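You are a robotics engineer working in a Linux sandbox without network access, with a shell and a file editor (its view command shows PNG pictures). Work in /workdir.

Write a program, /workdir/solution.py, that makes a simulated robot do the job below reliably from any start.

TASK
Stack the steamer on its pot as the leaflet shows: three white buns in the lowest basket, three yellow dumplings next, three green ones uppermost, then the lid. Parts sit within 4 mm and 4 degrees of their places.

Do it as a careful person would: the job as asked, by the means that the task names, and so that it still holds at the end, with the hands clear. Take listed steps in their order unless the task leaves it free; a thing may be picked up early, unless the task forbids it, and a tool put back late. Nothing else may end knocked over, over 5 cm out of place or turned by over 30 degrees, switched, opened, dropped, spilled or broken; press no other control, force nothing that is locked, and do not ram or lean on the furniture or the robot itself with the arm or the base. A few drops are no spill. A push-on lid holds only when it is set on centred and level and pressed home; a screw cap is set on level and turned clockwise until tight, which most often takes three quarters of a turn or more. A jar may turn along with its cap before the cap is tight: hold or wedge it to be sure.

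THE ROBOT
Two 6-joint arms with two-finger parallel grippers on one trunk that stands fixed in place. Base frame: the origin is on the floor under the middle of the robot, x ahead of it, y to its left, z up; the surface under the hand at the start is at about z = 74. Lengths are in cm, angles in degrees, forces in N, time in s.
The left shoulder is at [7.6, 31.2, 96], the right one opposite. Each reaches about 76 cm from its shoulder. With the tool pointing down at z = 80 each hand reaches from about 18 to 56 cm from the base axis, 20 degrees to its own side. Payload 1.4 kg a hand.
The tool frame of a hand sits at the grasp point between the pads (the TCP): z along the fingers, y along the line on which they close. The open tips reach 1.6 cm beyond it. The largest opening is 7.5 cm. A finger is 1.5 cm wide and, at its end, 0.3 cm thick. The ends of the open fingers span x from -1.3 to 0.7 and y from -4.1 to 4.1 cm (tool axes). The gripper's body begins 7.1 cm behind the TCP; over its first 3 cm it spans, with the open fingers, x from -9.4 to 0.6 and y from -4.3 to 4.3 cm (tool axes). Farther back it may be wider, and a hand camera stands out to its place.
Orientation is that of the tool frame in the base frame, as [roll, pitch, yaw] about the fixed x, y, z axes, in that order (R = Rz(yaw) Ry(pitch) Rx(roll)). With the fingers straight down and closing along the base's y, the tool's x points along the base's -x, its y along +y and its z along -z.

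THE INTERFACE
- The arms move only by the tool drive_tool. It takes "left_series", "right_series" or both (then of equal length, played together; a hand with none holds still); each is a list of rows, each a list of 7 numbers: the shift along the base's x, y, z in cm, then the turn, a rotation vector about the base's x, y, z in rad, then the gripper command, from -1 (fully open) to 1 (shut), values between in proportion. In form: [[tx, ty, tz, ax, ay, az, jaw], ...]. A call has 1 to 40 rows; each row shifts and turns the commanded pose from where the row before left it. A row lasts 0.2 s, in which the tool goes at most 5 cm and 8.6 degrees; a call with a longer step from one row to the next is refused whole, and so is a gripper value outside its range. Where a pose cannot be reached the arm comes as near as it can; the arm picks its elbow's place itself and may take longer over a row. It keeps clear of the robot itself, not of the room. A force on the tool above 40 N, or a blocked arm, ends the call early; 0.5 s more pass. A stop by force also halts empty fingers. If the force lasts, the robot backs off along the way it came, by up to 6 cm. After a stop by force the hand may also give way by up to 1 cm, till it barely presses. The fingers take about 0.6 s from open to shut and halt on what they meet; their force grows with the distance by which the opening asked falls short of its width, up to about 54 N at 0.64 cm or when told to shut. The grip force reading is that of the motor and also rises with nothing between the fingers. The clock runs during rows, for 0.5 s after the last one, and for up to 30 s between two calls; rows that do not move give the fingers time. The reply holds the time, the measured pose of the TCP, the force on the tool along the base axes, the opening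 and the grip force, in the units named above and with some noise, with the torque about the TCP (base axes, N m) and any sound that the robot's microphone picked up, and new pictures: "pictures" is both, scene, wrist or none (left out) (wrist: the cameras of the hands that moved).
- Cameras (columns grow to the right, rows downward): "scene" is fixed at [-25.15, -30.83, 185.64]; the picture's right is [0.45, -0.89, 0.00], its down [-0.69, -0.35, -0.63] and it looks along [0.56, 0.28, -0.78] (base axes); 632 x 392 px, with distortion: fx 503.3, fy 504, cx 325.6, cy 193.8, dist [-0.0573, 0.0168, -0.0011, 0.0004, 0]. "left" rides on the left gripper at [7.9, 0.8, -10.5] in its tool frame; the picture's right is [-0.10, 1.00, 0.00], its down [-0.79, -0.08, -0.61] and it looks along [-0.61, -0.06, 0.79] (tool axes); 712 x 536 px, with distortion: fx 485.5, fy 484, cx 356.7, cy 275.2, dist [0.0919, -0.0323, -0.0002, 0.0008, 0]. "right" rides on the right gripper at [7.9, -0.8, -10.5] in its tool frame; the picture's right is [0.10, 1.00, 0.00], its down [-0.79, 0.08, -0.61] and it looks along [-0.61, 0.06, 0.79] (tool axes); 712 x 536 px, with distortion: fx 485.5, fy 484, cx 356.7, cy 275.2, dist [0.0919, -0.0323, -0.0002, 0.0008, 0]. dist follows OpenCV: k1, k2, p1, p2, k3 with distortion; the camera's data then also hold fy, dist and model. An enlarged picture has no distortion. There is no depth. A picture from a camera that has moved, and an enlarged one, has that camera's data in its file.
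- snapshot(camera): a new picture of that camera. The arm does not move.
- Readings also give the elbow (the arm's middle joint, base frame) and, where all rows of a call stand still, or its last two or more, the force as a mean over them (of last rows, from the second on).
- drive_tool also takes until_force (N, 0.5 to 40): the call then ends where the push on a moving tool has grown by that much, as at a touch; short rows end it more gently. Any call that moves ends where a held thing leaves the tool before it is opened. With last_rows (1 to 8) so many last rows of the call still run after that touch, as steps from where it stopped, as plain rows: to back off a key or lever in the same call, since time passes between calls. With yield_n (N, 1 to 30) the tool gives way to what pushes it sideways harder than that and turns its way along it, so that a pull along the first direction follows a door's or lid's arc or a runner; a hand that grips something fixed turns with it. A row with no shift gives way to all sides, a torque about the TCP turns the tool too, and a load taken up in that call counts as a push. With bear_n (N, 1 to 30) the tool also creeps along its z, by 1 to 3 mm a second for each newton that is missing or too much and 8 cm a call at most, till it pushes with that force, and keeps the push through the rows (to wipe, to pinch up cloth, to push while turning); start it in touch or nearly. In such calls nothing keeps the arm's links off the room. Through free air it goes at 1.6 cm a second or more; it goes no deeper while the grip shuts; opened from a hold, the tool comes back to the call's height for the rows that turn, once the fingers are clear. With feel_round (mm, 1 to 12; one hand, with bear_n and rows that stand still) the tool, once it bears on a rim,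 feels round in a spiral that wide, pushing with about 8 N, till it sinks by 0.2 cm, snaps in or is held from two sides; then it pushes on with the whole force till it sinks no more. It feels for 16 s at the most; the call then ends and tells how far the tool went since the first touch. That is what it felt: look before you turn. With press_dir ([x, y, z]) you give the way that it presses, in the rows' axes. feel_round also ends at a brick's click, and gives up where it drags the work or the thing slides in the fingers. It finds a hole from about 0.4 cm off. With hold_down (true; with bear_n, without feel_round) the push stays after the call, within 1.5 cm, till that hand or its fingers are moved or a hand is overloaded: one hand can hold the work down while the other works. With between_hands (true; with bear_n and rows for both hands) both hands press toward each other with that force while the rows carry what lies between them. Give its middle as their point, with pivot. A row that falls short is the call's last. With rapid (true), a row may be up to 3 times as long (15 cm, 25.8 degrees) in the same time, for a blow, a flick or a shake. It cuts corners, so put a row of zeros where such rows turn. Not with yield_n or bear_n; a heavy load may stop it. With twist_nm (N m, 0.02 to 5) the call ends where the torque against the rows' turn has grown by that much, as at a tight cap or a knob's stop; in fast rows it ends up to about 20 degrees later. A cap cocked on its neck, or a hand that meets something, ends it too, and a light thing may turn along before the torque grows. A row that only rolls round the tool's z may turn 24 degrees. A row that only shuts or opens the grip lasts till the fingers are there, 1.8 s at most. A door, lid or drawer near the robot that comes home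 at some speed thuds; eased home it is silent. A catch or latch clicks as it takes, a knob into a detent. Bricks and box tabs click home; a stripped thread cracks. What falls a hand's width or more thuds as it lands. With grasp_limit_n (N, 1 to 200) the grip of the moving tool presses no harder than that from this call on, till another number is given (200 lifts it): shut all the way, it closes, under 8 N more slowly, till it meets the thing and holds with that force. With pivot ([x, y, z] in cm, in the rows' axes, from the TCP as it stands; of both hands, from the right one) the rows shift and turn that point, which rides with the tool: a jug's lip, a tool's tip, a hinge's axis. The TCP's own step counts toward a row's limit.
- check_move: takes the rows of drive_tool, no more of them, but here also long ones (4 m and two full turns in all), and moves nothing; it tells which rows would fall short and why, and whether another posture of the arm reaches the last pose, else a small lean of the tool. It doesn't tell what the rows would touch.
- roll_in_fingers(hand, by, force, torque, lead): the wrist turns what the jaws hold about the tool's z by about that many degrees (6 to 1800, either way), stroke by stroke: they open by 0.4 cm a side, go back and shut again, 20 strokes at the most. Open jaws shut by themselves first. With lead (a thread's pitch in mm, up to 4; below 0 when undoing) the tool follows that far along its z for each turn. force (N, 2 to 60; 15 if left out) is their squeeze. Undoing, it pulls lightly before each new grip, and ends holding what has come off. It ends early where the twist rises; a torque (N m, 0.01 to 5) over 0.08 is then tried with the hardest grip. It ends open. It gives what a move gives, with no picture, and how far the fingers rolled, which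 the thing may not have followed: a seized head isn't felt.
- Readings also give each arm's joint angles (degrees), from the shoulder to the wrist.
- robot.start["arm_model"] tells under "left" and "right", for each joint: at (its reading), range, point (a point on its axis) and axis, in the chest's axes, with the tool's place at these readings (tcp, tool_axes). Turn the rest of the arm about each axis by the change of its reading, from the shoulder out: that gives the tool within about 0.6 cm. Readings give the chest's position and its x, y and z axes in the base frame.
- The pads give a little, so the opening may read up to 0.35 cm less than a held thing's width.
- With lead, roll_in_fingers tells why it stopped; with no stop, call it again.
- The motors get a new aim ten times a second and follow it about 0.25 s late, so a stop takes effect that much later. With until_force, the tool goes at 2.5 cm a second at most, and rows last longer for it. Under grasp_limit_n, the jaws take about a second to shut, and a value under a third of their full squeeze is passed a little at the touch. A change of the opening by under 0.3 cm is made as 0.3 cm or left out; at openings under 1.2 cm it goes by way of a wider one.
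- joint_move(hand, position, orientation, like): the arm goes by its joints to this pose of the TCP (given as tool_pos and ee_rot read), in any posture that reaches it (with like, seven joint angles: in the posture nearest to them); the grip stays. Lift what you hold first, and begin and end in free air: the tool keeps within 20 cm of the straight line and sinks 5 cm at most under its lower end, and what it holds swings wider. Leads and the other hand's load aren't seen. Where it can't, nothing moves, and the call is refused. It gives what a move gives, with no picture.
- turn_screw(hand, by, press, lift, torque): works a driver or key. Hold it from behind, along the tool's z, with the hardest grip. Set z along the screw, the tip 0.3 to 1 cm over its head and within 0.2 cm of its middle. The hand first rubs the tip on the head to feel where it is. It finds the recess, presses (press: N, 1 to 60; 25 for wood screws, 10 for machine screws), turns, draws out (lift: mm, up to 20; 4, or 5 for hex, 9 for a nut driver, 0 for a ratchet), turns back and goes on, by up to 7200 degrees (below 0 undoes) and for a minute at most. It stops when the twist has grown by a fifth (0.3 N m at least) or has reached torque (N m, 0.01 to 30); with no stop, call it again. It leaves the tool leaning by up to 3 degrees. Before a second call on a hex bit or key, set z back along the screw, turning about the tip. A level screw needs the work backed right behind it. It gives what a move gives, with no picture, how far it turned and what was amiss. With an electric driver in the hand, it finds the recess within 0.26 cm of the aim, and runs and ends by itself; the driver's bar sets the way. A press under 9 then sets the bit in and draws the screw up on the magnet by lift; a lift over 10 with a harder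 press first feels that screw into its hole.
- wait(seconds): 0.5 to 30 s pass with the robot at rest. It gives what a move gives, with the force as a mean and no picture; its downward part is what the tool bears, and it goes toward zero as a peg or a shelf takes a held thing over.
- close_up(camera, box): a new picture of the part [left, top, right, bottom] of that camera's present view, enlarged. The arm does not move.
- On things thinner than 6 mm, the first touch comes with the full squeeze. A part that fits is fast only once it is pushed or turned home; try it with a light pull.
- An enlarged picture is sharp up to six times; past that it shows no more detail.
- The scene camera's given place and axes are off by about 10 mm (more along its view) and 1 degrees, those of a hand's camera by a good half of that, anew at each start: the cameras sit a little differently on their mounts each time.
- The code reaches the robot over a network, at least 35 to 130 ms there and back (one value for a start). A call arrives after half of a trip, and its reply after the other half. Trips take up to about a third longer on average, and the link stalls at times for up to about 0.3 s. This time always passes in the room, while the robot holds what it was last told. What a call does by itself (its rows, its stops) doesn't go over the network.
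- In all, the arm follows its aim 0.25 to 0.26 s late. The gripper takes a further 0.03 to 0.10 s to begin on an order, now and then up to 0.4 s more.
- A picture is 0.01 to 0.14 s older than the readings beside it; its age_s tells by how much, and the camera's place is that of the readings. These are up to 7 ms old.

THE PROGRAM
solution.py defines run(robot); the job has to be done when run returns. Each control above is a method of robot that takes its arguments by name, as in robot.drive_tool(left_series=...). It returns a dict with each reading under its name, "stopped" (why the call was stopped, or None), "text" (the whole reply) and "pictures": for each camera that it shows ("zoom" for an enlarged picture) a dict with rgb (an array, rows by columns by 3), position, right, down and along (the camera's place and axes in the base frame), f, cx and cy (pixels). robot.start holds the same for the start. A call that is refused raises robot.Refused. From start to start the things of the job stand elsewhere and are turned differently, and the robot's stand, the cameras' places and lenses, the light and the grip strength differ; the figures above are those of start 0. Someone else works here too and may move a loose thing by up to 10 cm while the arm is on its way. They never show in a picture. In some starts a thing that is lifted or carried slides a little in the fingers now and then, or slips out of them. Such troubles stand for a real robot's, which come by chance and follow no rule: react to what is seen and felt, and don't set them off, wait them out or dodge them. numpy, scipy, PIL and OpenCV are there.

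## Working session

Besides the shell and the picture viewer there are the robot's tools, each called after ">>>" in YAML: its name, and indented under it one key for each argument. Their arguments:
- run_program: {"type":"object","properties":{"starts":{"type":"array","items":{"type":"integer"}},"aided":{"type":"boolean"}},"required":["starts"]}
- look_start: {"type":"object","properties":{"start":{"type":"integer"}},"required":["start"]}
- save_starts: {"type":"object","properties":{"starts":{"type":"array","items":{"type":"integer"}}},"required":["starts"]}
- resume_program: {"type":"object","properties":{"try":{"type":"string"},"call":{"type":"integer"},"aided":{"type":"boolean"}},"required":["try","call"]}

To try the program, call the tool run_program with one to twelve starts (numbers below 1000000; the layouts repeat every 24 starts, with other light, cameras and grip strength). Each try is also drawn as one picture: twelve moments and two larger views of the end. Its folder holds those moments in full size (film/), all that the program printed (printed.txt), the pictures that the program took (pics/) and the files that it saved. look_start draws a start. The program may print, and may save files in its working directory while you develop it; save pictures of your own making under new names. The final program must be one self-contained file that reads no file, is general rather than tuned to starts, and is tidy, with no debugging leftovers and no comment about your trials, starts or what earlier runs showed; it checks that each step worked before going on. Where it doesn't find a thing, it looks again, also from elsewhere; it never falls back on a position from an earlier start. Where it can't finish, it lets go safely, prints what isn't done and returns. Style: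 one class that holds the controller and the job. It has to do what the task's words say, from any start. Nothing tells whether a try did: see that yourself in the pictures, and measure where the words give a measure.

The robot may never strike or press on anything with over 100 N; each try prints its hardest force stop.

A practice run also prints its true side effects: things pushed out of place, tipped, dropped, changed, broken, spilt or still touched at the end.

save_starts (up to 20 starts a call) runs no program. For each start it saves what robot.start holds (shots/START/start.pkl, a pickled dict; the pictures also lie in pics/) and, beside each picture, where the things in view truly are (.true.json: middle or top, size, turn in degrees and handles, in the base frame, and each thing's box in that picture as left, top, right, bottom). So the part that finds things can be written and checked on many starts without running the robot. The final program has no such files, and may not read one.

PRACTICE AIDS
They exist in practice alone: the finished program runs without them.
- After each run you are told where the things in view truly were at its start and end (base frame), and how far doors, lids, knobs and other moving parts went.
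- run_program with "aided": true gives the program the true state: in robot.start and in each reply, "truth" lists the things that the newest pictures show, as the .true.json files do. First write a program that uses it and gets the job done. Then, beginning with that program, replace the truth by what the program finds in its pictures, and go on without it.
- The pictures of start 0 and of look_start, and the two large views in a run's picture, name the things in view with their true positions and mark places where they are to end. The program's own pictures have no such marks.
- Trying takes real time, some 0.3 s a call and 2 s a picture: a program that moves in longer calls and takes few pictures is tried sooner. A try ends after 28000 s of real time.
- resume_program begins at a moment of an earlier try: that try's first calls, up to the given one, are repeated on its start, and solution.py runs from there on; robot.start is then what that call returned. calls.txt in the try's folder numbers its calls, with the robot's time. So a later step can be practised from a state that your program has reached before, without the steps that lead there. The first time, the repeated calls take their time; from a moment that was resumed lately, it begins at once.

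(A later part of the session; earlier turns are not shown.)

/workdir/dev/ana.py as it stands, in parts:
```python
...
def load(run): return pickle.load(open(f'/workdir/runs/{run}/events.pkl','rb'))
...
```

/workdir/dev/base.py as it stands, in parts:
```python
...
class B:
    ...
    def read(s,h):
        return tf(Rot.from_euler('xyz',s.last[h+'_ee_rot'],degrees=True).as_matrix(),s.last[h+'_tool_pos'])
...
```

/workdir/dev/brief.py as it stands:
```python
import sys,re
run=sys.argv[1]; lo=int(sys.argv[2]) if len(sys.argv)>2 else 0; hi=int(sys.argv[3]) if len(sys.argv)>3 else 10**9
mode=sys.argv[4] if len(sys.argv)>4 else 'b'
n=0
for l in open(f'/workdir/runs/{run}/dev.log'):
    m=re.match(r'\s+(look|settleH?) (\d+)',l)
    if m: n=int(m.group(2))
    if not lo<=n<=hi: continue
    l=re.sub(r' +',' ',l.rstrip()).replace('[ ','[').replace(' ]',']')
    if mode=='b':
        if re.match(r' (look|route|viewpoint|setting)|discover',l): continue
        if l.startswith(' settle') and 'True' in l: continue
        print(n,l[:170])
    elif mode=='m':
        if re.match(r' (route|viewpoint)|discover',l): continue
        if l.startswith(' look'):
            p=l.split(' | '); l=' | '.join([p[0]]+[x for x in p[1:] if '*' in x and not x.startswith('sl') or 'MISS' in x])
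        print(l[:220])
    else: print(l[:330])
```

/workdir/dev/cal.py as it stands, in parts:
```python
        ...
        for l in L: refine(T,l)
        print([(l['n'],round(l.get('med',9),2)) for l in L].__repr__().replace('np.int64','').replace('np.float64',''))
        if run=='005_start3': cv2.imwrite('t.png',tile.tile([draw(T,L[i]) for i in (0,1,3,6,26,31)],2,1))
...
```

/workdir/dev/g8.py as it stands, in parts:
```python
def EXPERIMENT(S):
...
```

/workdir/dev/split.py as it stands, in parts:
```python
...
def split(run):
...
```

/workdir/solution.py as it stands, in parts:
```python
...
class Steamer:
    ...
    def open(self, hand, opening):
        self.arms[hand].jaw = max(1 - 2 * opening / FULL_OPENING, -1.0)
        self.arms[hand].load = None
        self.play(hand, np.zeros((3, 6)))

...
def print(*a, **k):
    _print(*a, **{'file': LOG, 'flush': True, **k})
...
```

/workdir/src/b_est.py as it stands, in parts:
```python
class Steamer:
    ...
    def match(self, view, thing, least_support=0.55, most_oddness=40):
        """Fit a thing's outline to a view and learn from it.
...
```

```bash
cd /workdir/dev && cat > rc.py <<'EOF'
from ana import *
import os,re
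rows=[]
for d in sorted(glob.glob('/workdir/runs/0*')):
    b=int(d.split('/')[-1][:3])
    if b<int(sys.argv[1]) or not os.path.exists(d+'/events.pkl') or os.path.exists(d+'/grips.pkl'): continue
    sol=open(d+'/solution.py').read()
    if 'def EXPERIMENT' in sol: continue
    n18='np.zeros((18, 6))' in sol
    start,EV=load(d.split('/')[-1])
    feel=[e for e in EV if e[0]=='feel']
    ups=[e for e in EV if e[0]=='op' and e[2]=='take_up']
    for u in ups:
        kind,_,hand=u[4][u[3][0][1]]
        if kind in('basket','lid'): continue
        seq=[]
        for f in feel:
            if f[1]>=u[1]:
                w,g=f[3][hand][:2]
                if seq and (w>seq[-1][1]+.3 or w<2): break
                seq.append((f[1],w,g))
        rows.append((d.split('/')[-1],n18,kind,hand,np.array(seq)))
pickle.dump(rows,open('rc.pkl','wb'))
print(len(rows),sorted({(r[0][:3],r[1]) for r in rows}))
for r in rows:
    s=r[4]
    if s[0,1]-s[:,1].min()>0.08:
        j=np.argmax(s[:,1]<s[0,1]-0.08)
        print(r[0][:3],r[0][9:],r[2],r[3][0],'n',int(s[0,0]),'w %.2f f %.1f %.1f'%(s[0,1],s[0,2],s[1,2]),'-> at +%d'%(s[j,0]-s[0,0]),'%.2f f %.1f'%(s[j,1],s[j,2]),'min %.2f'%s[:,1].min())
EOF
timeout 500 python rc.py 20
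```

```text
811 [('020', False), ('029', False), ('031', True), ('033', True), ('035', True), ('036', True), ('040', True)]
020 0 shumai l n 263 w 3.08 f 3.5 3.1 -> at +3 2.60 f 2.7 min 2.60
020 10 shumai l n 337 w 3.44 f 1.6 1.3 -> at +3 3.00 f 4.1 min 3.00
020 15 shumai l n 353 w 3.25 f 3.2 2.7 -> at +3 2.63 f 6.2 min 2.63
029 1 bun l n 176 w 4.44 f 1.8 1.5 -> at +3 4.07 f 2.8 min 4.07
029 20 bun l n 174 w 4.26 f 1.9 2.0 -> at +5 4.17 f 1.9 min 4.17
029 22 shumai l n 256 w 3.11 f 3.0 2.9 -> at +5 2.97 f 4.7 min 2.97
029 22 shumai l n 323 w 3.33 f 2.8 2.5 -> at +3 2.91 f 5.1 min 2.91
029 5 green l n 603 w 3.70 f 1.3 2.3 -> at +3 3.23 f 6.2 min 3.23
029 7 green l n 621 w 3.43 f 1.6 2.3 -> at +3 2.15 f 0.0 min 2.15
029 7 green l n 678 w 3.56 f 1.3 1.7 -> at +7 2.74 f 1.2 min 2.74
031 26 bun l n 168 w 4.07 f 2.1 2.5 -> at +5 3.80 f 5.4 min 3.80
031 26 shumai l n 314 w 3.19 f 3.5 2.8 -> at +3 2.88 f 6.3 min 2.88
031 31 bun l n 133 w 3.82 f 3.7 4.1 -> at +3 3.67 f 3.0 min 3.67
031 32 shumai l n 320 w 3.22 f 4.0 3.4 -> at +5 2.66 f 5.7 min 2.66
031 34 shumai l n 317 w 3.15 f 2.7 2.7 -> at +3 2.66 f 10.6 min 2.59
031 36 shumai l n 422 w 3.14 f 3.3 3.1 -> at +3 2.75 f 10.4 min 2.15
031 37 shumai l n 313 w 3.12 f 3.9 3.9 -> at +0 3.12 f 3.9 min 3.04
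031 46 bun l n 162 w 4.07 f 3.0 3.2 -> at +5 3.88 f 4.4 min 3.88
033 25 shumai l n 307 w 3.18 f 4.4 3.8 -> at +3 3.08 f 0.1 min 3.08
033 27 shumai l n 338 w 3.28 f 2.8 2.9 -> at +3 3.14 f 0.1 min 3.14
033 27 shumai l n 366 w 2.95 f 2.2 2.1 -> at +3 2.81 f 0.1 min 2.79
033 27 shumai l n 393 w 2.88 f 3.4 3.5 -> at +0 2.88 f 3.4 min 2.80
033 27 shumai l n 429 w 2.81 f 4.0 3.9 -> at +3 2.72 f 0.0 min 2.72
033 31 shumai l n 401 w 3.22 f 2.7 2.4 -> at +3 3.10 f 0.1 min 3.10
033 31 green l n 630 w 3.60 f 1.5 2.0 -> at +5 3.41 f 3.0 min 3.41
033 42 bun r n 209 w 4.03 f 2.6 2.2 -> at +5 3.81 f 3.8 min 3.81
033 43 bun l n 97 w 4.05 f 1.4 2.3 -> at +3 2.56 f 0.1 min 2.56
033 43 shumai l n 347 w 3.21 f 2.0 2.2 -> at +3 3.11 f 2.8 min 3.11
035 39 bun l n 97 w 4.16 f 1.6 1.3 -> at +10 3.84 f 1.9 min 3.84
035 45 bun l n 294 w 4.01 f 2.4 2.2 -> at +3 2.16 f 0.1 min 2.16
035 45 shumai l n 599 w 2.90 f 5.8 5.6 -> at +3 2.59 f 6.2 min 2.59
036 52 shumai l n 292 w 2.96 f 5.4 5.5 -> at +3 2.80 f 6.6 min 2.80
036 52 shumai l n 319 w 2.96 f 5.3 5.1 -> at +3 2.80 f 5.4 min 2.80
036 58 green l n 401 w 3.66 f 1.1 0.9 -> at +5 3.38 f 2.9 min 3.38
040 68 green l n 417 w 3.67 f 1.0 1.2 -> at +3 2.67 f 5.5 min 2.67
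040 72 bun l n 99 w 4.05 f 1.5 1.6 -> at +5 2.02 f 0.0 min 2.02
040 73 green r n 487 w 3.63 f 1.5 1.3 -> at +17 3.29 f 3.4 min 3.29
040 75 shumai l n 348 w 3.15 f 3.5 3.4 -> at +5 3.03 f 4.7 min 3.03
```

```bash
cd /workdir/dev && cat > rc2.py <<'EOF'
import pickle,numpy as np,re,collections
rows=[r for r in pickle.load(open('rc.pkl','rb')) if r[1]]
slips=collections.defaultdict(list)
for run in {r[0] for r in rows}:
    for l in open(f'/workdir/runs/{run}/dev.log'):
        m=re.match(r'EVENT (\d+) .*left the tool',l)
        if m: slips[run].append(int(m[1]))
for kind in('bun','green','shumai'):
    R=[r for r in rows if r[2]==kind]
    f=np.array([r[4][:2,2].mean() for r in R]); w=np.array([r[4][0,1] for r in R])
    re_=np.array([r[4][0,1]-r[4][:,1].min()>.08 for r in R]); sl=np.array([any(r[4][0,0]<n<=r[4][-1,0]+2 for n in slips[r[0]]) for r in R])
    print(kind,len(R))
    for lo,hi in zip([0,1.25,1.5,1.75,2,2.5,3,3.5,4,5],[1.25,1.5,1.75,2,2.5,3,3.5,4,5,20]):
        k=(f>=lo)&(f<hi)
        if k.any(): print('  f %.2f-%.2f n %3d w %.2f+-%.2f reclose %d slip %d'%(lo,hi,k.sum(),w[k].mean(),w[k].std(),(re_&~sl)[k].sum(),sl[k].sum()))
    for r,s in zip(R,sl):
        if s: print('    slip',r[0],r[4][0],r[4][1,2],[n-int(r[4][0,0]) for n in slips[r[0]] if 0<n-r[4][0,0]<30])
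    print('    narrowest',[(r[0][:3]+'/'+r[0][9:],r[4][0,1],r[4][0,2]) for r in sorted(R,key=lambda r:r[4][0,1])[:7]])
EOF
python rc2.py | sed 's/np.float64//g'
```

```text
bun 218
  f 1.25-1.50 n   3 w 4.17+-0.02 reclose 1 slip 0
  f 1.50-1.75 n  15 w 4.12+-0.06 reclose 0 slip 1
  f 1.75-2.00 n  24 w 4.05+-0.10 reclose 0 slip 1
  f 2.00-2.50 n  77 w 4.06+-0.05 reclose 2 slip 3
  f 2.50-3.00 n  33 w 3.99+-0.08 reclose 0 slip 1
  f 3.00-3.50 n  24 w 3.93+-0.07 reclose 1 slip 1
  f 3.50-4.00 n  14 w 3.87+-0.08 reclose 1 slip 0
  f 4.00-5.00 n  23 w 3.78+-0.07 reclose 0 slip 0
  f 5.00-20.00 n   5 w 3.38+-0.11 reclose 0 slip 0
    slip 031_start36 [103.     3.89   3.3 ] 3.6 [5]
    slip 033_start39 [105.     4.06   2.8 ] 2.4 [5]
    slip 033_start43 [97.    4.05  1.4 ] 2.3 [3]
    slip 035_start27 [165.     4.14   1.8 ] 2.3 [5]
    slip 035_start45 [294.     4.01   2.4 ] 2.2 [3]
    slip 040_start65 [131.     4.14   2.1 ] 2.3 [3]
    slip 040_start72 [99.    4.05  1.5 ] 1.6 [5]
    narrowest [('035/45', (3.22), (6.4)), ('036/60', (3.3), (6.2)), ('040/71', (3.4), (6.7)), ('033/43', (3.5), (5.0)), ('036/60', (3.5), (5.4)), ('035/27', (3.61), (1.9)), ('031/36', (3.67), (4.1))]
green 168
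  f 0.00-1.25 n   3 w 3.68+-0.02 reclose 2 slip 0
  f 1.25-1.50 n   5 w 3.65+-0.04 reclose 1 slip 0
  f 1.50-1.75 n   5 w 3.57+-0.07 reclose 0 slip 0
  f 1.75-2.00 n   6 w 3.56+-0.04 reclose 1 slip 0
  f 2.00-2.50 n  41 w 3.49+-0.06 reclose 0 slip 0
  f 2.50-3.00 n  32 w 3.48+-0.06 reclose 0 slip 2
  f 3.00-3.50 n  19 w 3.41+-0.06 reclose 0 slip 0
  f 3.50-4.00 n  15 w 3.41+-0.04 reclose 0 slip 1
  f 4.00-5.00 n  32 w 3.34+-0.05 reclose 0 slip 0
  f 5.00-20.00 n  10 w 3.09+-0.16 reclose 0 slip 0
    slip 033_start39 [530.     3.46   4.1 ] 3.2 [5]
    slip 040_start65 [506.     3.58   2.9 ] 2.3 [5]
    slip 040_start66 [439.     3.44   2.6 ] 3.1 [3]
    narrowest [('036/63', (2.71), (5.9)), ('031/46', (2.93), (5.6)), ('040/70', (3.0), (6.5)), ('035/48', (3.07), (5.8)), ('036/54', (3.16), (5.1)), ('035/45', (3.19), (5.4)), ('036/54', (3.19), (5.2))]
shumai 204
  f 2.00-2.50 n   3 w 3.17+-0.17 reclose 0 slip 2
  f 2.50-3.00 n  16 w 3.16+-0.05 reclose 1 slip 2
  f 3.00-3.50 n  37 w 3.12+-0.06 reclose 3 slip 2
  f 3.50-4.00 n  24 w 3.09+-0.08 reclose 2 slip 1
  f 4.00-5.00 n  59 w 3.01+-0.11 reclose 0 slip 3
  f 5.00-20.00 n  65 w 2.95+-0.04 reclose 3 slip 0
    slip 031_start36 [452.     2.25   5.2 ] 4.2 [3]
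    slip 033_start25 [307.     3.18   4.4 ] 3.8 [3]
    slip 033_start27 [338.     3.28   2.8 ] 2.9 [3]
    slip 033_start27 [366.     2.95   2.2 ] 2.1 [3]
    slip 033_start27 [393.     2.88   3.4 ] 3.5 [3, 9]
    slip 033_start27 [429.     2.81   4.  ] 3.9 [3]
    slip 033_start31 [401.     3.22   2.7 ] 2.4 [3]
    slip 033_start36 [367.     2.97   4.4 ] 4.3 [5]
    slip 033_start43 [347.     3.21   2.  ] 2.2 [3]
    slip 036_start55 [330.     3.14   3.4 ] 3.4 [3]
    narrowest [('031/36', (2.25), (5.2)), ('033/27', (2.81), (4.0)), ('036/56', (2.83), (6.6)), ('036/52', (2.84), (6.1)), ('033/27', (2.88), (3.4)), ('035/45', (2.9), (5.8)), ('036/60', (2.9), (6.6))]
```

```bash
cd /workdir/dev && cat > rc3.py <<'EOF'
from ana import *
import matplotlib
EOF
python -c "import matplotlib" 2>&1; cat > rc3.py <<'EOF'
from ana import *
import collections
rows=[r for r in pickle.load(open('rc.pkl','rb')) if r[1]]
out=[]
for run in sorted({r[0] for r in rows}):
    start,EV=load(run); F=[e for e in EV if e[0]=='feel']; idx={e[1]:i for i,e in enumerate(F)}
    for r in rows:
        if r[0]==run:
            i=idx[int(r[4][0,0])]; out.append((run,r[2],r[3],F[i-1][3][r[3]][0],r[4][0,1],r[4][:2,2].mean(),F[i][2]-F[i-1][2]))
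pickle.dump(out,open('rc3.pkl','wb'))
for kind in('green','bun'):
    G=collections.defaultdict(list)
    for o in out:
        if o[1]==kind: G[round(o[3]/.3)*.3].append(o)
    for k in sorted(G):
        w=np.array([o[4] for o in G[k]]); t=np.array([o[6] for o in G[k]])
        print(kind,'%.1f'%k,len(w),'pct',np.percentile(w,[0,5,25,50,75,95,100]).round(2),'time',np.percentile(t,[0,25,50,75,100]).round(1))
    print(sorted([(o[4],o[3],round(o[6],1),o[2][0]) for o in out if o[1]==kind])[:10])
EOF
timeout 300 python rc3.py | sed 's/np.float64//g'; ls ../runs/*/grips.pkl
```

```text
Traceback (most recent call last):
  File "<string>", line 1, in <module>
    import matplotlib
ModuleNotFoundError: No module named 'matplotlib'
green 4.8 1 pct [3.44 3.44 3.44 3.44 3.44 3.44 3.44] time [4.6 4.6 4.6 4.6 4.6]
green 5.1 1 pct [3.36 3.36 3.36 3.36 3.36 3.36 3.36] time [5.1 5.1 5.1 5.1 5.1]
green 5.4 51 pct [3.   3.3  3.36 3.45 3.56 3.65 3.72] time [4.9 5.1 5.2 5.2 5.7]
green 6.3 115 pct [2.71 3.21 3.36 3.45 3.48 3.61 3.66] time [5.4 5.7 5.8 5.8 6.3]
[((2.71), 6.29, 5.9, 'l'), ((2.93), 6.25, 6.3, 'l'), ((3.0), 5.25, 5.7, 'l'), ((3.07), 5.25, 5.0, 'l'), ((3.16), 6.33, 6.0, 'l'), ((3.19), 6.26, 6.0, 'r'), ((3.19), 6.3, 5.7, 'l'), ((3.2), 6.3, 6.0, 'l'), ((3.21), 6.31, 5.8, 'l'), ((3.23), 6.3, 6.2, 'l')]
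bun 5.1 1 pct [4.09 4.09 4.09 4.09 4.09 4.09 4.09] time [4.6 4.6 4.6 4.6 4.6]
bun 5.4 14 pct [3.22 3.56 3.9  3.96 4.02 4.14 4.15] time [4.5 4.8 4.8 4.9 5.3]
bun 5.7 1 pct [3.93 3.93 3.93 3.93 3.93 3.93 3.93] time [5.3 5.3 5.3 5.3 5.3]
bun 6.0 46 pct [3.67 3.82 3.96 4.06 4.13 4.15 4.2 ] time [4.9 5.1 5.2 5.2 5.4]
bun 6.3 2 pct [3.61 3.62 3.68 3.75 3.82 3.88 3.89] time [9.  9.  9.1 9.1 9.1]
bun 6.6 3 pct [3.3  3.37 3.64 3.98 4.09 4.18 4.2 ] time [5.6 5.6 5.6 5.8 6. ]
bun 6.9 151 pct [3.4  3.72 3.89 4.04 4.06 4.14 4.22] time [5.5 5.8 5.8 5.8 6.4]
[((3.22), 5.3, 5.3, 'r'), ((3.3), 6.75, 6.0, 'r'), ((3.4), 6.92, 6.4, 'l'), ((3.5), 6.9, 6.0, 'r'), ((3.5), 6.94, 5.9, 'l'), ((3.61), 6.31, 9.1, 'r'), ((3.67), 5.88, 5.2, 'l'), ((3.69), 6.9, 6.0, 'l'), ((3.69), 6.91, 6.0, 'l'), ((3.7), 6.89, 5.8, 'l')]
../runs/024_start0/grips.pkl
../runs/024_start11/grips.pkl
../runs/024_start17/grips.pkl
../runs/024_start8/grips.pkl
../runs/025_start0/grips.pkl
../runs/025_start1/grips.pkl
../runs/025_start10/grips.pkl
../runs/025_start12/grips.pkl
../runs/025_start2/grips.pkl
../runs/025_start3/grips.pkl
../runs/025_start4/grips.pkl
../runs/025_start5/grips.pkl
../runs/025_start6/grips.pkl
../runs/025_start7/grips.pkl
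../runs/025_start8/grips.pkl
../runs/025_start9/grips.pkl
../runs/028_start0/grips.pkl
../runs/028_start1/grips.pkl
../runs/028_start10/grips.pkl
../runs/028_start15/grips.pkl
../runs/028_start16/grips.pkl
../runs/028_start19/grips.pkl
../runs/028_start2/grips.pkl
../runs/028_start3/grips.pkl
../runs/028_start5/grips.pkl
../runs/028_start6/grips.pkl
../runs/028_start7/grips.pkl
../runs/028_start8/grips.pkl
../runs/030_start0/grips.pkl
../runs/030_start14/grips.pkl
../runs/030_start2/grips.pkl
../runs/030_start22/grips.pkl
../runs/032_start10/grips.pkl
../runs/032_start15/grips.pkl
../runs/032_start19/grips.pkl
../runs/032_start2/grips.pkl
../runs/032_start6/grips.pkl
../runs/032_start8/grips.pkl
../runs/038_start0/grips.pkl
../runs/039_start1/grips.pkl
../runs/039_start2/grips.pkl
../runs/039_start4/grips.pkl
../runs/039_start7/grips.pkl
```

```bash
cd /workdir/dev && for g in g0 g1 g2 g3 g4 g5 g6 g7 g8; do k=$(grep -E "go\(|play\(" $g.py | tail -2 | head -1 | sed 's/^ *//'); echo "$g: $(grep -lF -- "$k" ../runs/*/solution.py | cut -d/ -f3 | tr '\n' ' ' | cut -c1-150)"; done; cat g2.py; cat g7.py | sed -n 1,32p | cut -c1-200 | grep -n "C =\|strateg\|c0 =" | head -5
```

```text
g0: 015_start0 016_start0 017_start0 018_start0 019_start0 
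g1: 021_start0 022_start0 023_start0 
g2: 025_start0 025_start1 025_start10 025_start12 025_start2 025_start3 025_start4 025_start5 025_start6 025_start7 025_start8 025_start9 
g3: 028_start0 028_start1 028_start10 028_start15 028_start16 028_start19 028_start2 028_start3 028_start5 028_start6 028_start7 028_start8 
g4: 030_start0 030_start14 030_start2 030_start22 
g5: 032_start10 032_start15 032_start19 032_start2 032_start6 032_start8 
g6: 003_start9 004_start9 005_start14 005_start3 005_start9 006_start9 007_start9 008_start14 008_start3 009_start3 010_start0 011_start0 012_start0 012_s
g7: 038_start0 
g8: 039_start1 039_start2 039_start4 039_start7 

def EXPERIMENT(S):
    R = S.robot; out = []; air = []
    group = int(R.start['left_tool_pos'][0] * 100 + R.start['right_tool_pos'][1] * 100) % 2
    for i in range(20):
        for w, z in ((4.15, 0.02), (4.15, -0.02), (3.2, 0.02), (3.2, -0.02)):
            row = [[0, 0, z, 0, 0, 0, 1 - 2 * w / 7.5]]
            r = R.drive_tool(left_series=row, right_series=row)
            air.append((w, r['clock'], [(r[h + '_gripper_width'], r[h + '_grip_force']) for h in HANDS]))
    pickle.dump(air, open('air.pkl', 'wb'))
    for h in HANDS: S.open(h, 7.5)
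    S.lay_out(); S.survey()
    for strategy, thing in zip(('DEF', 'GHI')[group], sorted(S.of_kind('shumai'), key=lambda t: -S.place(t)[1])):
        best = None
        for hand in HANDS:
            grips = body_grip('shumai', np.arange(0, 360, 6.0), 45, 0)
            m = S.rate(hand, S.pose(thing) @ grips, 5.5, LIFT, thing)
            if best is None or m.max() > best[0]: best = m.max(), hand, grips[m.argmax()]
        _, hand, grip = best
        goal = lambda h: S.over(hand, S.pose(thing) @ grip, h)
        S.open(hand, 5.5); S.travel(hand, S.reach(hand, goal(LIFT))); S.look(hand); S.settle(hand, goal(LIFT), ROUGH, tries=3)
        S.slide(hand, goal(0.9)); S.look(hand); S.settle(hand, goal(0), GRASPING, hovering=True); S.settle(hand, goal(0), GRASPING)
        def go(w, rows=((0, 0, 0),), **k):
            r = R.drive_tool(**{hand + '_series': [[*d, 0, 0, 0, max(1 - 2 * w / 7.5, -1)] for d in rows]}, **k)
            go.r = r
            return (r[hand + '_gripper_width'], r[hand + '_grip_force'], bool(r['stopped']), r['clock'])
        up, down = [(0, 0, 0.02)], [(0, 0, -0.02)]
        for i in range(36):
            c = [go(4.15, grasp_limit_n=200)]
            if strategy == 'D': c += [go(3.4, up), go(3.4, down)]
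            if strategy == 'E': c += [go(0, grasp_limit_n=1), go(0, up + down)]
            if strategy == 'F': c += [go(3.75), go(0, grasp_limit_n=1), go(0, up + down)]
            if strategy == 'G': c += [go(3.7, up), go(3.35, down), go(3.35, up + down)]
            if strategy == 'H': c += [go(3.4, grasp_limit_n=1), go(3.4, up + down)]
            if strategy == 'I': c += [go(0, up + down, grasp_limit_n=1), go(0, up + down)]
            out.append((strategy, c))
            if min(x[0] for x in c) < 2.7: break
        go(5.5, grasp_limit_n=200); S.take_in(go.r); S.realign(hand, go.r)
        S.arms[hand].retreat = LIFT; S.withdraw(hand)
        pickle.dump(out, open('grips.pkl', 'wb'))
5:    C = dict(green=3.85, bun=4.45)
8:        best = None; c0 = C[thing.kind]
21:        strategy = 'XYZUVW'[i]
24:            if strategy == 'X': c += [go([c0 - .65] * 2, grasp_limit_n=2), go([c0 - .65] * 4, .01)]
25:            if strategy == 'Y': c += [go([c0 - .65, 0, 0], grasp_limit_n=2), go([0] * 4, .01)]
```

```bash
cd /workdir/dev && cat > gr12.py <<'EOF'
import pickle,glob,numpy as np
for d in sorted(glob.glob('/workdir/runs/025_*')):
    out=pickle.load(open(d+'/grips.pkl','rb'))
    for s in 'DG':
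        O=[o[1] for o in out if o[0]==s]
        if O:
            a=np.array([[x[:2] for x in c] for c in O])
            print(d[-2:],s,len(O),'w',a[:,-1,0].round(2)[:14],'f',a[:,-1,1].mean().round(1),'first stage w %.2f f %.1f'%tuple(a[:,1].mean(0)))
print()
# air test: how exactly the asked opening is met
for d in sorted(glob.glob('/workdir/runs/025_*'))[:6]:
    air=pickle.load(open(d+'/air.pkl','rb'))
    for w in (4.15,3.2):
        a=np.array([x[2] for x in air if x[0]==w]); print(d[-2:],w,'first',a[0::2,:,0].mean(0).round(2),a[0::2,:,0].std(0).round(2),'second',a[1::2,:,0].mean(0).round(2),a[1::2,:,0].std(0).round(2),end=' | ')
    print()
out=pickle.load(open('/workdir/runs/038_start0/grips.pkl','rb'))
print(len(out),out[0])
EOF
python gr12.py; grep -h -i "broken\|side eff" ../runs/025_*/printed.txt | head; cat g1.py; cat ../runs/021_start0/printed.txt | cut -c1-300 | head -20
```

```text
t0 D 36 w [3.41 3.23 3.23 3.26 3.37 3.39 3.41 3.41 3.26 3.37 3.39 3.41 3.41 3.41] f 0.4 first stage w 3.38 f 0.6
t1 G 36 w [3.32 3.32 3.32 3.32 3.32 3.32 3.32 3.32 3.32 3.32 3.32 3.32 3.32 3.32] f 0.1 first stage w 3.73 f 0.0
10 G 36 w [3.22 3.33 3.37 3.37 3.33 3.33 3.33 3.33 3.33 3.33 3.33 3.33 3.37 3.37] f 0.1 first stage w 3.73 f 0.0
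12 G 36 w [3.3  3.3  3.23 3.38 3.33 3.33 3.33 3.34 3.34 3.34 3.34 3.36 3.36 3.36] f 0.4 first stage w 3.67 f 0.1
t2 G 36 w [3.28 3.21 3.35 3.37 3.19 3.28 3.3  3.33 3.36 3.3  3.3  3.35 3.36 3.3 ] f 1.7 first stage w 3.69 f 0.1
t3 D 36 w [3.41 3.25 3.38 3.41 3.38 3.38 3.38 3.38 3.38 3.38 3.38 3.38 3.38 3.38] f 0.2 first stage w 3.38 f 0.2
t4 G 5 w [3.2  3.33 3.34 3.36 3.33] f 1.0 first stage w 3.70 f 0.0
t5 G 36 w [3.37 3.3  3.33 3.33 3.33 3.37 3.37 3.37 3.37 3.37 3.37 3.37 3.37 3.37] f 0.1 first stage w 3.70 f 0.1
t6 D 36 w [3.25 3.38 3.3  3.38 3.38 3.38 3.38 3.38 3.38 3.38 3.38 3.38 3.38 3.38] f 0.2 first stage w 3.37 f 0.2
t7 G 36 w [3.17 3.23 3.33 3.2  3.27 3.27 3.27 3.27 3.17 3.23 3.23 3.23 3.2  3.27] f 1.4 first stage w 3.69 f 0.1
t8 D 36 w [3.4  3.4  3.38 3.38 3.38 3.38 3.38 3.38 3.38 3.38 3.38 3.38 3.38 3.37] f 0.1 first stage w 3.39 f 0.1
t9 G 36 w [3.3  3.25 3.36 3.23 3.36 3.38 3.36 3.36 3.36 3.36 3.38 3.38 3.38 3.4 ] f 0.4 first stage w 3.70 f 0.1

t0 4.15 first [4.09 4.09] [0. 0.] second [4.09 4.09] [0. 0.] | t0 3.2 first [3.19 3.19] [0. 0.] second [3.19 3.19] [0. 0.] | 
t1 4.15 first [4.09 4.09] [0. 0.] second [4.09 4.09] [0. 0.] | t1 3.2 first [3.19 3.19] [0. 0.] second [3.19 3.19] [0. 0.] | 
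10 4.15 first [4.11 4.11] [0. 0.] second [4.11 4.11] [0. 0.] | 10 3.2 first [3.18 3.18] [0. 0.] second [3.18 3.18] [0. 0.] | 
12 4.15 first [4.1 4.1] [0. 0.] second [4.1 4.1] [0. 0.] | 12 3.2 first [3.2 3.2] [0. 0.] second [3.2 3.2] [0. 0.] | 
t2 4.15 first [4.1 4.1] [0. 0.] second [4.1 4.1] [0. 0.] | t2 3.2 first [3.21 3.21] [0. 0.] second [3.21 3.21] [0. 0.] | 
t3 4.15 first [4.09 4.09] [0. 0.] second [4.09 4.09] [0. 0.] | t3 3.2 first [3.19 3.19] [0. 0.] second [3.19 3.19] [0. 0.] | 
133 ('X', [(4.71, 0.1, False, 100.4), (3.19, 0.0, False, 102.1), (3.19, 0.1, False, 103.5)], 0, 'green')
import numpy as np
def run(robot):
    def go(w,n=1,d=(0,0,0),**k):
        jaw=max(1-2*w/7.5,-1)
        r=robot.drive_tool(left_series=[[*d,0,0,0,jaw]]*n,**k)
        t=r['clock']-go.t; go.t=r['clock']
        print('%.2f>%.2f/%.1f(%.1f)%s'%(w,r['left_gripper_width'],r['left_grip_force'],t,'!' if r['stopped'] else ''),end=' ')
        return r
    go.t=robot.start['clock']
    go(5.1,1,grasp_limit_n=200); print()
    for i in range(24):
        go(4.1,1); go(4.1,1); go(5.1,1)
        if i%2: print()
5.10>5.06/0.1(1.0) 
4.10>4.00/2.6(1.5)! 4.10>4.00/2.2(0.9) 5.10>5.10/0.1(0.8) 4.10>3.94/3.5(1.1)! 4.10>3.94/3.7(0.8) 5.10>5.15/0.1(1.1) 
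4.10>4.07/1.9(1.1)! 4.10>4.07/2.1(0.9) 5.10>5.08/0.1(0.8) 4.10>4.11/2.4(1.3)! 4.10>4.11/1.9(0.8) 5.10>5.10/0.1(1.0) 
4.10>3.98/2.3(1.2)! 4.10>3.98/2.9(0.8) 5.10>5.08/0.0(0.8) 4.10>4.11/2.2(1.3)! 4.10>4.11/1.5(0.8) 5.10>5.10/0.1(1.5) 
4.10>3.98/2.5(1.1)! 4.10>3.98/2.8(0.8) 5.10>5.10/0.1(1.0) 4.10>4.14/1.5(1.1) 4.10>4.14/2.0(0.8) 5.10>5.13/0.1(1.0) 
4.10>4.05/2.6(1.1)! 4.10>4.05/2.4(0.9) 5.10>5.06/0.0(1.0) 4.10>4.05/1.7(1.2)! 4.10>4.05/2.1(0.8) 5.10>5.15/0.1(1.0) 
4.10>4.05/2.5(1.1)! 4.10>4.05/2.1(0.9) 5.10>5.15/0.1(1.0) 4.10>4.03/2.4(1.1)! 4.10>4.05/2.6(0.8) 5.10>5.15/0.0(1.1) 
4.10>4.00/2.5(0.9)! 4.10>4.03/2.8(0.8) 5.10>5.13/0.0(1.1) 4.10>3.96/2.7(1.1)! 4.10>3.98/2.7(0.8) 5.10>5.06/0.1(0.8) 
4.10>4.11/1.6(1.3)! 4.10>4.11/1.4(1.0) 5.10>5.10/0.1(1.1) 4.10>3.94/3.7(1.2)! 4.10>3.94/2.9(0.9) 5.10>5.15/0.1(1.0) 
4.10>4.03/2.5(1.0)! 4.10>4.03/2.1(0.8) 5.10>5.13/0.1(1.1) 4.10>4.00/2.7(1.0)! 4.10>4.00/2.6(0.8) 5.10>5.10/0.0(1.0) 
4.10>4.14/1.6(1.1) 4.10>4.14/1.7(0.8) 5.10>5.15/0.1(1.0) 4.10>4.03/2.2(1.1)! 4.10>4.03/2.3(0.9) 5.10>5.13/0.1(0.8) 
4.10>4.00/2.7(1.0)! 4.10>4.00/2.1(0.9) 5.10>5.10/0.0(1.0) 4.10>4.14/2.0(1.0) 4.10>4.14/2.1(0.8) 5.10>5.13/0.1(1.1) 
4.10>4.07/2.5(0.8) 4.10>4.07/2.7(0.5)! 5.10>5.06/0.0(1.0) 4.10>4.11/1.7(1.3)! 4.10>4.11/1.4(0.8) 5.10>5.10/0.0(1.0) 
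```

```bash
cd /workdir/runs && ls -d 02[1-7]_* 03[47]_* | tr '\n' ' '; echo; for r in 022_start0 023_start0; do echo "== $r"; diff 021_start0/solution.py $r/solution.py | head -8; head -5 $r/printed.txt | cut -c1-200; head -3 $r/calls.txt | cut -c1-150; done; echo == 024; sed -n '/^def EXPERIMENT/,$p' 024_start0/solution.py | tail -22 | cut -c1-190; echo == 037; sed -n '/^def EXPERIMENT/,$p' 037_*/solution.py | grep -n "go(\[" | head | cut -c1-190; ls /workdir/dev/*.md /workdir/*.md 2>/dev/null
```

```text
021_start0 022_start0 023_start0 024_start0 024_start11 024_start17 024_start8 025_start0 025_start1 025_start10 025_start12 025_start2 025_start3 025_start4 025_start5 025_start6 025_start7 025_start8 025_start9 026_start0 027_start0 034_start1 034_start2 034_start3 037_start0 
== 022_start0
11,13c11,12
<     for i in range(24):
<         go(4.1,1); go(4.1,1); go(5.1,1)
<         if i%2: print()
---
>     for i in range(10):
>         go(4.15,1); go(0,1,grasp_limit_n=1); go(0,1); go(0,1); go(5.1,1,grasp_limit_n=200); print()
5.10>5.06/0.1(1.0) 
4.15>4.18/1.6(1.0) 0.00>4.18/1.6(0.8) 0.00>4.18/2.0(0.9) 0.00>4.18/1.9(0.8) 5.10>5.08/0.0(1.0) 
4.15>4.00/2.5(1.5)! 0.00>4.00/2.6(0.8) 0.00>4.00/2.0(0.8) 0.00>4.00/2.7(0.9) 5.10>5.10/0.1(1.0) 
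4.15>4.14/1.4(1.2)! 0.00>4.14/1.8(0.8) 0.00>4.14/1.6(0.9) 0.00>4.14/1.7(0.8) 5.10>5.15/0.0(1.0) 
4.15>4.18/1.5(1.1) 0.00>4.18/1.5(0.8) 0.00>4.18/1.4(0.8) 0.00>4.18/0.7(0.8) 5.10>5.06/0.0(1.0) 
1 1.6 s drive_tool
2 4.4 s drive_tool
3 7.9 s drive_tool
== 023_start0
3,5c3
<     def go(w,n=1,d=(0,0,0),**k):
<         jaw=max(1-2*w/7.5,-1)
<         r=robot.drive_tool(left_series=[[*d,0,0,0,jaw]]*n,**k)
---
>     def show(w,r):
7c5
<         print('%.2f>%.2f/%.1f(%.1f)%s'%(w,r['left_gripper_width'],r['left_grip_force'],t,'!' if r['stopped'] else ''),end=' ')
6.8>6.84/0.0(1.6) 
7.5>7.46/0.1(1.0) 0>0.00/20.3(5.4) w>0.00/20.3(1.1) w>0.00/20.8(1.2) w>0.00/21.7(1.1) w>0.00/20.9(1.1) w>0.00/19.7(1.1) w>0.00/20.4(1.1) w>0.00/20.2(1.2) 
7.5>7.50/0.1(1.2) 0>0.00/0.0(5.4) w>0.00/0.1(1.1) w>0.00/0.1(1.1) w>0.00/0.1(1.1) w>0.00/0.0(1.1) w>0.00/0.1(1.2) w>0.00/0.0(1.1) w>0.00/0.0(1.1) 
7.5>7.50/0.1(1.2) 0>0.00/11.4(5.6) w>0.00/11.3(1.2) w>0.00/11.4(1.0) w>0.00/11.3(1.2) w>0.00/11.2(1.1) w>0.00/10.8(1.2) w>0.00/11.1(1.1) w>0.00/11.6(1.1) 
5.1>5.08/0.0(1.2) 
1 1.6 s drive_tool
2 4.4 s drive_tool
3 7.9 s drive_tool
== 024
            grips = body_grip('shumai', np.arange(0, 360, 6.0), 45, 0)
            m = S.rate(hand, S.pose(thing) @ grips, 5.5, LIFT, thing)
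            if best is None or m.max() > best[0]: best = m.max(), hand, grips[m.argmax()]
        _, hand, grip = best
        goal = lambda h: S.over(hand, S.pose(thing) @ grip, h)
        S.open(hand, 5.5); S.travel(hand, S.reach(hand, goal(LIFT))); S.look(hand); S.settle(hand, goal(LIFT), ROUGH, tries=3)
        S.slide(hand, goal(0.9)); S.look(hand); S.settle(hand, goal(0), GRASPING, hovering=True); S.settle(hand, goal(0), GRASPING)
        def go(w, rows=((0, 0, 0),), **k):
            r = R.drive_tool(**{hand + '_series': [[*d, 0, 0, 0, max(1 - 2 * w / 7.5, -1)] for d in rows]}, **k)
            go.r = r
            return (r[hand + '_gripper_width'], r[hand + '_grip_force'], bool(r['stopped']), r['clock'])
        wiggle = [(0, 0, 0.02), (0, 0, -0.02)] * 2
        for i in range(24):
            c = [go(4.15, grasp_limit_n=200)]
            if strategy == 'A': c += [go(3.2, grasp_limit_n=2), go(3.2, wiggle)]
            if strategy == 'B': c += [go(3.2, wiggle), go(3.2, wiggle)]
            if strategy == 'C': c += [go(0, grasp_limit_n=1), go(0, wiggle)]
            out.append((strategy, c))
            if min(x[0] for x in c) < 2.6: break
        go(5.5, grasp_limit_n=200); S.take_in(go.r); S.realign(hand, go.r)
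        S.arms[hand].retreat = LIFT; S.withdraw(hand)
    pickle.dump(out, open('grips.pkl', 'wb'))
== 037
```

```bash
cd /workdir/dev && cat > gr13.py <<'EOF'
import pickle,glob,numpy as np
for d in sorted(glob.glob('/workdir/runs/024_*')):
    out=pickle.load(open(d+'/grips.pkl','rb'))
    for s in 'AB':
        O=[o[1] for o in out if o[0]==s]
        print(d[-2:],s,len(O),' '.join('%d/%.0f%s'%(round(c[1][0]*100)-300,c[1][1],'!'*c[1][2])+('>%d/%.0f'%(round(c[2][0]*100)-300,c[2][1]) if abs(c[2][0]-c[1][0])>.03 else '') for c in O))
for d in sorted(glob.glob('/workdir/runs/025_*')):
    out=pickle.load(open(d+'/grips.pkl','rb'))
    for s in 'DG':
        O=[o[1] for o in out if o[0]==s]
        if O: print(d[-2:],s,len(O),'min',min(x[0] for c in O for x in c),'maxf',max(x[1] for c in O for x in c), 'stops',sum(x[2] for c in O for x in c), O[-1] if len(O)<36 else '')
out=pickle.load(open('/workdir/runs/038_start0/grips.pkl','rb'))
for s in 'XYZUVW':
    O=[o for o in out if o[0]==s]
    if O: print(s,O[0][3],len(O),' '.join('%d%s'%(round(o[1][1][0]*100),'!'*o[1][1][2])+('>%d'%(o[1][2][0]*100) if abs(o[1][2][0]-o[1][1][0])>.03 else '') for o in O))
EOF
python gr13.py; grep -n "go(\|strategy" ../runs/037_start0/solution.py | tail -12 | cut -c1-170; tail -3 ../runs/037_start0/printed.txt | cut -c1-200
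```

```text
t0 A 24 45/12>17/3 23/8>15/3 39/2>30/2 28/2!>17/1 19/1 19/0 19/1 19/1 21/1 21/0 23/1 15/1 17/1 17/1 28/0 28/0 19/1 19/0! 21/1! 12/1 15/0 23/0 17/1 17/1
t0 B 24 21/2! 8/4! 21/3! 10/4! 23/2 12/3! 19/3! 23/2 12/3! 17/2! 21/3! 19/0! 19/0 21/0 21/0 21/0 23/1 23/0 23/0 23/0 23/0 23/0 23/0 23/0
11 A 24 29/8>15/2 22/6>15/3 25/9>11/3 15/6>8/3 33/10>15/3 29/10>11/3 18/7 11/4>4/1 15/2 18/0>15/0 4/4 15/1 18/1 18/10>4/2 15/1 18/1 18/1! 18/1! 22/1>18/0 22/1 22/1 15/1 15/2 18/10>4/1
11 B 24 8/4! 1/4!>8/3 4/3! 18/2! 11/2! 11/4! 4/4! 33/1!>15/0 18/1 18/0 18/1 18/1 33/0>22/0 33/0>25/0 25/0 22/1 22/0 22/0 22/0 22/0 25/0 25/0 25/0 29/0
17 A 24 17/0! 19/1 19/0 19/1 4/2 23/0 15/1 17/1 17/1 17/1 19/1 19/1 19/0 19/0 19/0 10/0 12/1 12/1 15/1 15/1 17/1 17/1 17/0 19/0
17 B 24 21/2! 4/4! 1/4!>-3/5 12/3! 1/4!>4/4 4/5! 21/0! 21/1 23/0 23/0 23/0 23/0 23/0 23/0 23/0 23/0 23/0 23/0 23/0 23/0 23/0 23/0 23/0 23/0
t8 A 24 17/7>10/4 26/7>17/3 22/7>13/3 29/6>20/2 26/6>19/3 31/10>17/3 33/10>13/4 22/4 29/8>19/2 29/4>22/3 15/8>6/4 37/3>33/2 28/6>20/2 28/2! 26/3>22/2 19/10>-5/5 26/4>22/2 29/2!>20/0 13/1 17/1 17/1 2/2! 17/1 22/11>2/1
t8 B 24 11/3! 13/3! 10/3! 4/4! 10/4! 2/4! 17/4! 20/3! 2/4! 2/4! 17/4!>26/0 26/0 26/0 26/0 26/0 26/0 26/0 26/0 26/0 26/0 26/0 26/0 26/0 26/0
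t0 D 36 min 3.23 maxf 6.3 stops 11 
t1 G 36 min 3.32 maxf 0.4 stops 1 
10 G 36 min 3.22 maxf 1.4 stops 3 
12 G 36 min 3.23 maxf 4.1 stops 5 
t2 G 36 min 3.08 maxf 3.7 stops 36 
t3 D 36 min 3.25 maxf 2.0 stops 5 
t4 G 5 min 2.59 maxf 10.8 stops 2 [(4.16, 0.0, False, 182.9), (3.66, 0.1, False, 183.8), (2.59, 10.8, True, 184.7), (3.33, 0.0, False, 185.6)]
t5 G 36 min 3.3 maxf 1.2 stops 1 
t6 D 36 min 3.25 maxf 2.0 stops 3 
t7 G 36 min 3.17 maxf 2.5 stops 20 
t8 D 36 min 3.35 maxf 0.6 stops 0 
t9 G 36 min 3.21 maxf 2.2 stops 5 
X green 40 319 299>330 310 319 319 319 310 319 299>330 319 299 299>330 319 310 301 301 301>332 312 312 321 321 301 312 321 312 312 301 301 301 312 304 323 323 304 304 304 304 301 312 321
Y green 4 312>284 310 293 286>273
Z green 5 361>354 345!>332 374>282 345>299 341>262
U bun 40 436 411 431 407 411 416 436 429 392 431 433 427 411 416 411 414 427 389 389 414 409 414 407 429 431 414 427 411 433 427 429 411 407 411 407 385 429 431 414 409
V bun 40 429 422 409>381 425 427 438>413 436 429 431 425 427 429 429 431 407 429 403 425 427 429 411 394 427 387 429 431 425 427 392 433 407 429 429 431 392 422 407 409 422 407
W bun 4 403>394 414>400 409>396 372>299
4:    def go(w,n=1,move=True,**k):
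17:            print(n,end=': '); go(0,n,grasp_limit_n=lim); show(robot.wait(seconds=0.5)); time.sleep(1); show(robot.wait(seconds=0.5)); go(0,1); reopen()
18:    print('repeated'); go(0,1,grasp_limit_n=2)
19:    for i in range(8): go(0,1)
21:    print('to 3.4 lim 2'); go(3.4,1,grasp_limit_n=2)
22:    for i in range(5): go(3.4,1)
24:    print('to 3.4 free'); go(3.4,1)
25:    for i in range(2): go(3.4,1)
28:    for w in np.arange(5,3.5,-0.1): print('%.1f>'%w,end=''); go(w,1)
31:    for w in np.arange(5,3.5,-0.1): print('%.1f>'%w,end=''); go(w,1,grasp_limit_n=2)
33:    r=go(0,1,grasp_limit_n=2); print(r['text'])
chest position: [-0.0, 0.0, 95.99]
chest axes: [[1.0, 0.0, 0.0], [0.0, 1.0, 0.0], [0.0, 0.0, 1.0]]
dict_keys(['stopped', 'text', 'taken', 'truth', 'pictures']) taken
```

```bash
cd /workdir/dev && sed -n 3,45p g5.py | grep -n "limit\|note\|out" | cut -c1-220; sed -n 3,28p g4.py | grep -n "limit\|rows\|out" | cut -c1-220; python - <<'EOF'
import pickle,glob
for r in ('032_start2','030_start0'):
    o=pickle.load(open(f'/workdir/runs/{r}/grips.pkl','rb')); print(len(o),str(o[0])[:500])
EOF
```

```text
1:    R = S.robot; out = []
3:    S.lay_out(); S.survey()
7:        limit, roll = dict(a=(5, -10), b=(4, -10), c=(4, 0), d=(4, -10))[strategy]
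19:        def note(tag):
26:            c = []; out.append((strategy, i, c))
32:                S.play(hand, np.zeros((18, 6)), grasp_limit_n=limit); note('close')
34:                    S.play(hand, np.zeros((3, 6)), grasp_limit_n=2); note('then')
37:                    S.play(hand, np.zeros((3, 6))); note('then')
39:                S.slide(hand, S.over(hand, S.tool(hand), LIFT)); note('up')
40:                S.drive(hand, [down], 0.8); note('down')
43:                note('setback'); S.open(hand, 6)
1:    R = S.robot; out = []
3:    S.lay_out(); S.survey()
20:            start, limit, rows = dict(A=(4.5, 2, 14), B=(6.2, 2, 18), C=(6.2, 3, 18), D=(5.3, 1, 18))[strategy]
22:            c += [go(0, rows, grasp_limit_n=limit), go(0, 1)]
23:            out.append((strategy, c, i))
29 ('d', 0, [('close', 3.18, 3.4, np.float64(1.526187194958439), 0, 110.5, 52), ('then', 3.18, 3.3, np.float64(1.526187194958439), 0, 111.7, 53), ('setback', 3.09, 2.5, np.float64(2.3485054918176047), 3, 114.8, 55)])
108 ('A', [(4.51, 0.2, False, 98.8), (3.45, 3.1, False, 102.7), (3.45, 2.2, False, 103.5)], 0)
```

```bash
cd /workdir/dev && sed -n 5,9p g4.py | cut -c1-200; python - <<'EOF'
import pickle,glob,numpy as np,collections
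G=collections.defaultdict(list)
for d in sorted(glob.glob('/workdir/runs/030_*')):
    o=pickle.load(open(d+'/grips.pkl','rb'))
    for s in 'ABCD':
        O=[x for x in o if x[0]==s]
        if O:
            w=np.array([x[1][1][0] for x in O]); f=np.array([(x[1][1][1]+x[1][2][1])/2 for x in O]); w2=np.array([x[1][2][0] for x in O])
            print(d[-2:],s,len(O),'w',np.sort(w)[:4],np.percentile(w,[25,50,75,100]).round(2),'f',np.percentile(f,[0,10,25,50,75,100]).round(1),'reclosed',[(a,b) for a,b in zip(w,w2) if a-b>.05])
EOF
```

```text
    S.lay_out(); S.survey()
    for i, thing in enumerate(sorted(S.of_kind('green'), key=lambda t: -S.place(t)[1])):
        best = None
        for hand in HANDS:
            grips = body_grip('green', np.arange(0, 360, 6.0), 45, 0)
t0 A 27 w [2.97 3.23 3.23 3.28] [3.34 3.43 3.48 3.65] f [1.5 2.2 2.5 2.9 3.8 6. ] reclosed []
t0 B 27 w [3.26 3.26 3.3  3.32] [3.39 3.48 3.52 3.56] f [1.8 2.1 2.2 2.5 3.2 4.8] reclosed []
t0 C 27 w [3.28 3.3  3.32 3.32] [3.34 3.41 3.45 3.52] f [2.  2.5 2.7 3.  3.8 4.8] reclosed []
t0 D 27 w [3.34 3.37 3.39 3.39] [3.48 3.56 3.75 3.83] f [0.2 0.4 0.7 1.7 2.7 3.8] reclosed []
14 A 27 w [2.8  2.83 2.95 2.95] [3.12 3.35 3.44 3.62] f [1.5 2.1 2.4 3.  3.9 6.1] reclosed []
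14 B 27 w [2.95 2.98 3.1  3.1 ] [3.23 3.35 3.5  3.65] f [0.8 1.6 2.  2.4 3.7 5.1] reclosed []
14 C 27 w [2.7  2.75 2.88 2.9 ] [3.24 3.33 3.39 3.52] f [1.8 2.6 3.2 3.5 4.3 6.6] reclosed []
14 D 27 w [2.9  3.   3.02 3.12] [3.28 3.52 3.67 3.85] f [0.5 0.9 1.2 1.4 2.4 4. ] reclosed [(np.float64(2.9), np.float64(2.83))]
t2 A 27 w [2.79 2.94 3.05 3.05] [3.16 3.35 3.44 3.65] f [1.2 1.4 2.2 3.2 3.8 5.8] reclosed []
t2 B 27 w [2.86 2.88 2.95 2.98] [3.26 3.37 3.5  3.68] f [1.  1.5 2.3 2.7 3.7 5.4] reclosed []
t2 C 27 w [2.83 2.87 2.87 2.95] [3.04 3.36 3.43 3.51] f [2.  2.6 3.  3.3 4.2 6.5] reclosed []
t2 D 27 w [3.02 3.04 3.08 3.26] [3.32 3.51 3.7  3.79] f [0.4 0.7 1.  1.6 2.3 3.6] reclosed []
22 A 25 w [2.77 3.08 3.11 3.14] [3.33 3.42 3.44 3.67] f [1.  1.3 2.2 2.8 3.3 5.9] reclosed []
22 B 25 w [2.66 2.8  3.   3.02] [3.39 3.47 3.5  3.67] f [1.  1.9 2.2 2.4 3.  5.7] reclosed []
22 C 25 w [2.74 2.83 2.86 3.19] [3.22 3.36 3.42 3.47] f [2.4 2.7 3.  3.4 4.7 5.8] reclosed []
22 D 25 w [2.74 2.91 2.91 3.  ] [3.44 3.53 3.7  3.78] f [ 0.8  0.8  1.1  1.9  2.4 11.5] reclosed [(np.float64(2.91), np.float64(2.8))]
```

```bash
cd /workdir/dev && python - <<'EOF'
from ana import *
import collections
G=collections.defaultdict(list)
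for d in sorted(glob.glob('/workdir/runs/040_*')+glob.glob('/workdir/runs/036_*')):
    start,EV=load(d.split('/')[-1]); F={e[1]:e for e in EV if e[0]=='feel'}
    for u in EV:
        if u[0]=='op' and u[2]=='take_up':
            kind,_,hand=u[4][u[3][0][1]]; G[kind].append(F[u[1]][3][hand][1])
for k,v in G.items(): print(k,len(v),np.percentile(v,[0,5,10,25,50,75,100]))
EOF
python brief.py 040_start71 330 470 b | cut -c1-150 | head -40
```

```text
basket 77 [30.   30.28 31.1  33.   36.9  46.   52.5 ]
bun 87 [1.3  1.6  1.66 2.   2.3  2.9  6.7 ]
shumai 83 [2.6  2.92 3.12 3.5  4.6  5.35 6.6 ]
green 75 [1.   1.4  1.74 2.2  2.9  4.   6.5 ]
lid 24 [20.2  21.02 21.1  21.5  22.9  25.23 27.6 ]
340 closed shumai 2.93 [-0.1 0.1 -0.07 -0.76 0.51 -0.31]
354  gap 0.90 drop 0.00
358  settle 358 False 3 [-0.11 -0. -0.32 -0.49 0.82 0.06] -> [-0.19 -0.06 -0.44 -0.26 1.09 0.38]
358 down? [0.19 0.06 0.44 0.26 -1.09 -0.38]
358  release 359 [0.63 0.78 0.92] 4.91
358 plan shumai [35. 7.5 75.2] left 0.93 6.0 tilt 36.0 incline -9.0 lean 0.0 heads -42.0 -22.0
374 closed shumai 3.02 [0.04 -0.02 -0. 0.28 0.31 0.05]
388  gap 0.46 drop 0.55
392  settle 392 False 3 [0.01 0.02 0.31 0.2 0.23 0.09] -> [0.1 -0.03 0.26 0.1 0.06 0.09]
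392 down? [-0.1 0.03 -0.26 -0.1 -0.06 -0.09]
392  release 393 [0.15 0.2 0.28] 4.12
403 reviewed shumai [0.15 0. 0.21 0.] [2, 2, 2]
403 reviewed shumai [0.1 0. 0.1 0.] [2, 2, 2]
403 reviewed shumai [0.31 0.01 0.16 0.] [2, 2, 2]
403 The shumai is 1.5 mm and 0.2 degrees off its place.
403 The shumai is 1.0 mm and 0.1 degrees off its place.
403 The shumai is 3.1 mm and 0.2 degrees off its place.
403 plan basket [47.7 -12.9 74.] right 1.97 4.0 tilt 48.0 incline 0.0 lean 0.0 heads 42.0 2.0
419 closed basket 0.62 [-0.11 0.02 -0.1 0.54 1.46 0.72]
427 Setback: the basket cannot be set down as it is held.
427  aside 1.17 [53.3 -17.7 79.8 -60. 126. 24.8] lean 0.0
432  release 433 [3.26 3.26 3.26] 2.34
432 plan basket [47.7 -12.9 74.] right 1.97 4.0 tilt 48.0 incline 0.0 lean 0.0 heads 52.0 3.0
445 closed basket 0.62 [-0.04 0. 0.04 -0.11 0.32 0.32]
461 seated? [-0.04 0.03 0.01 0.14 -0.08 -79.29] 0.1
461  release 462 [2.86 2.81 2.78] 2.32
```

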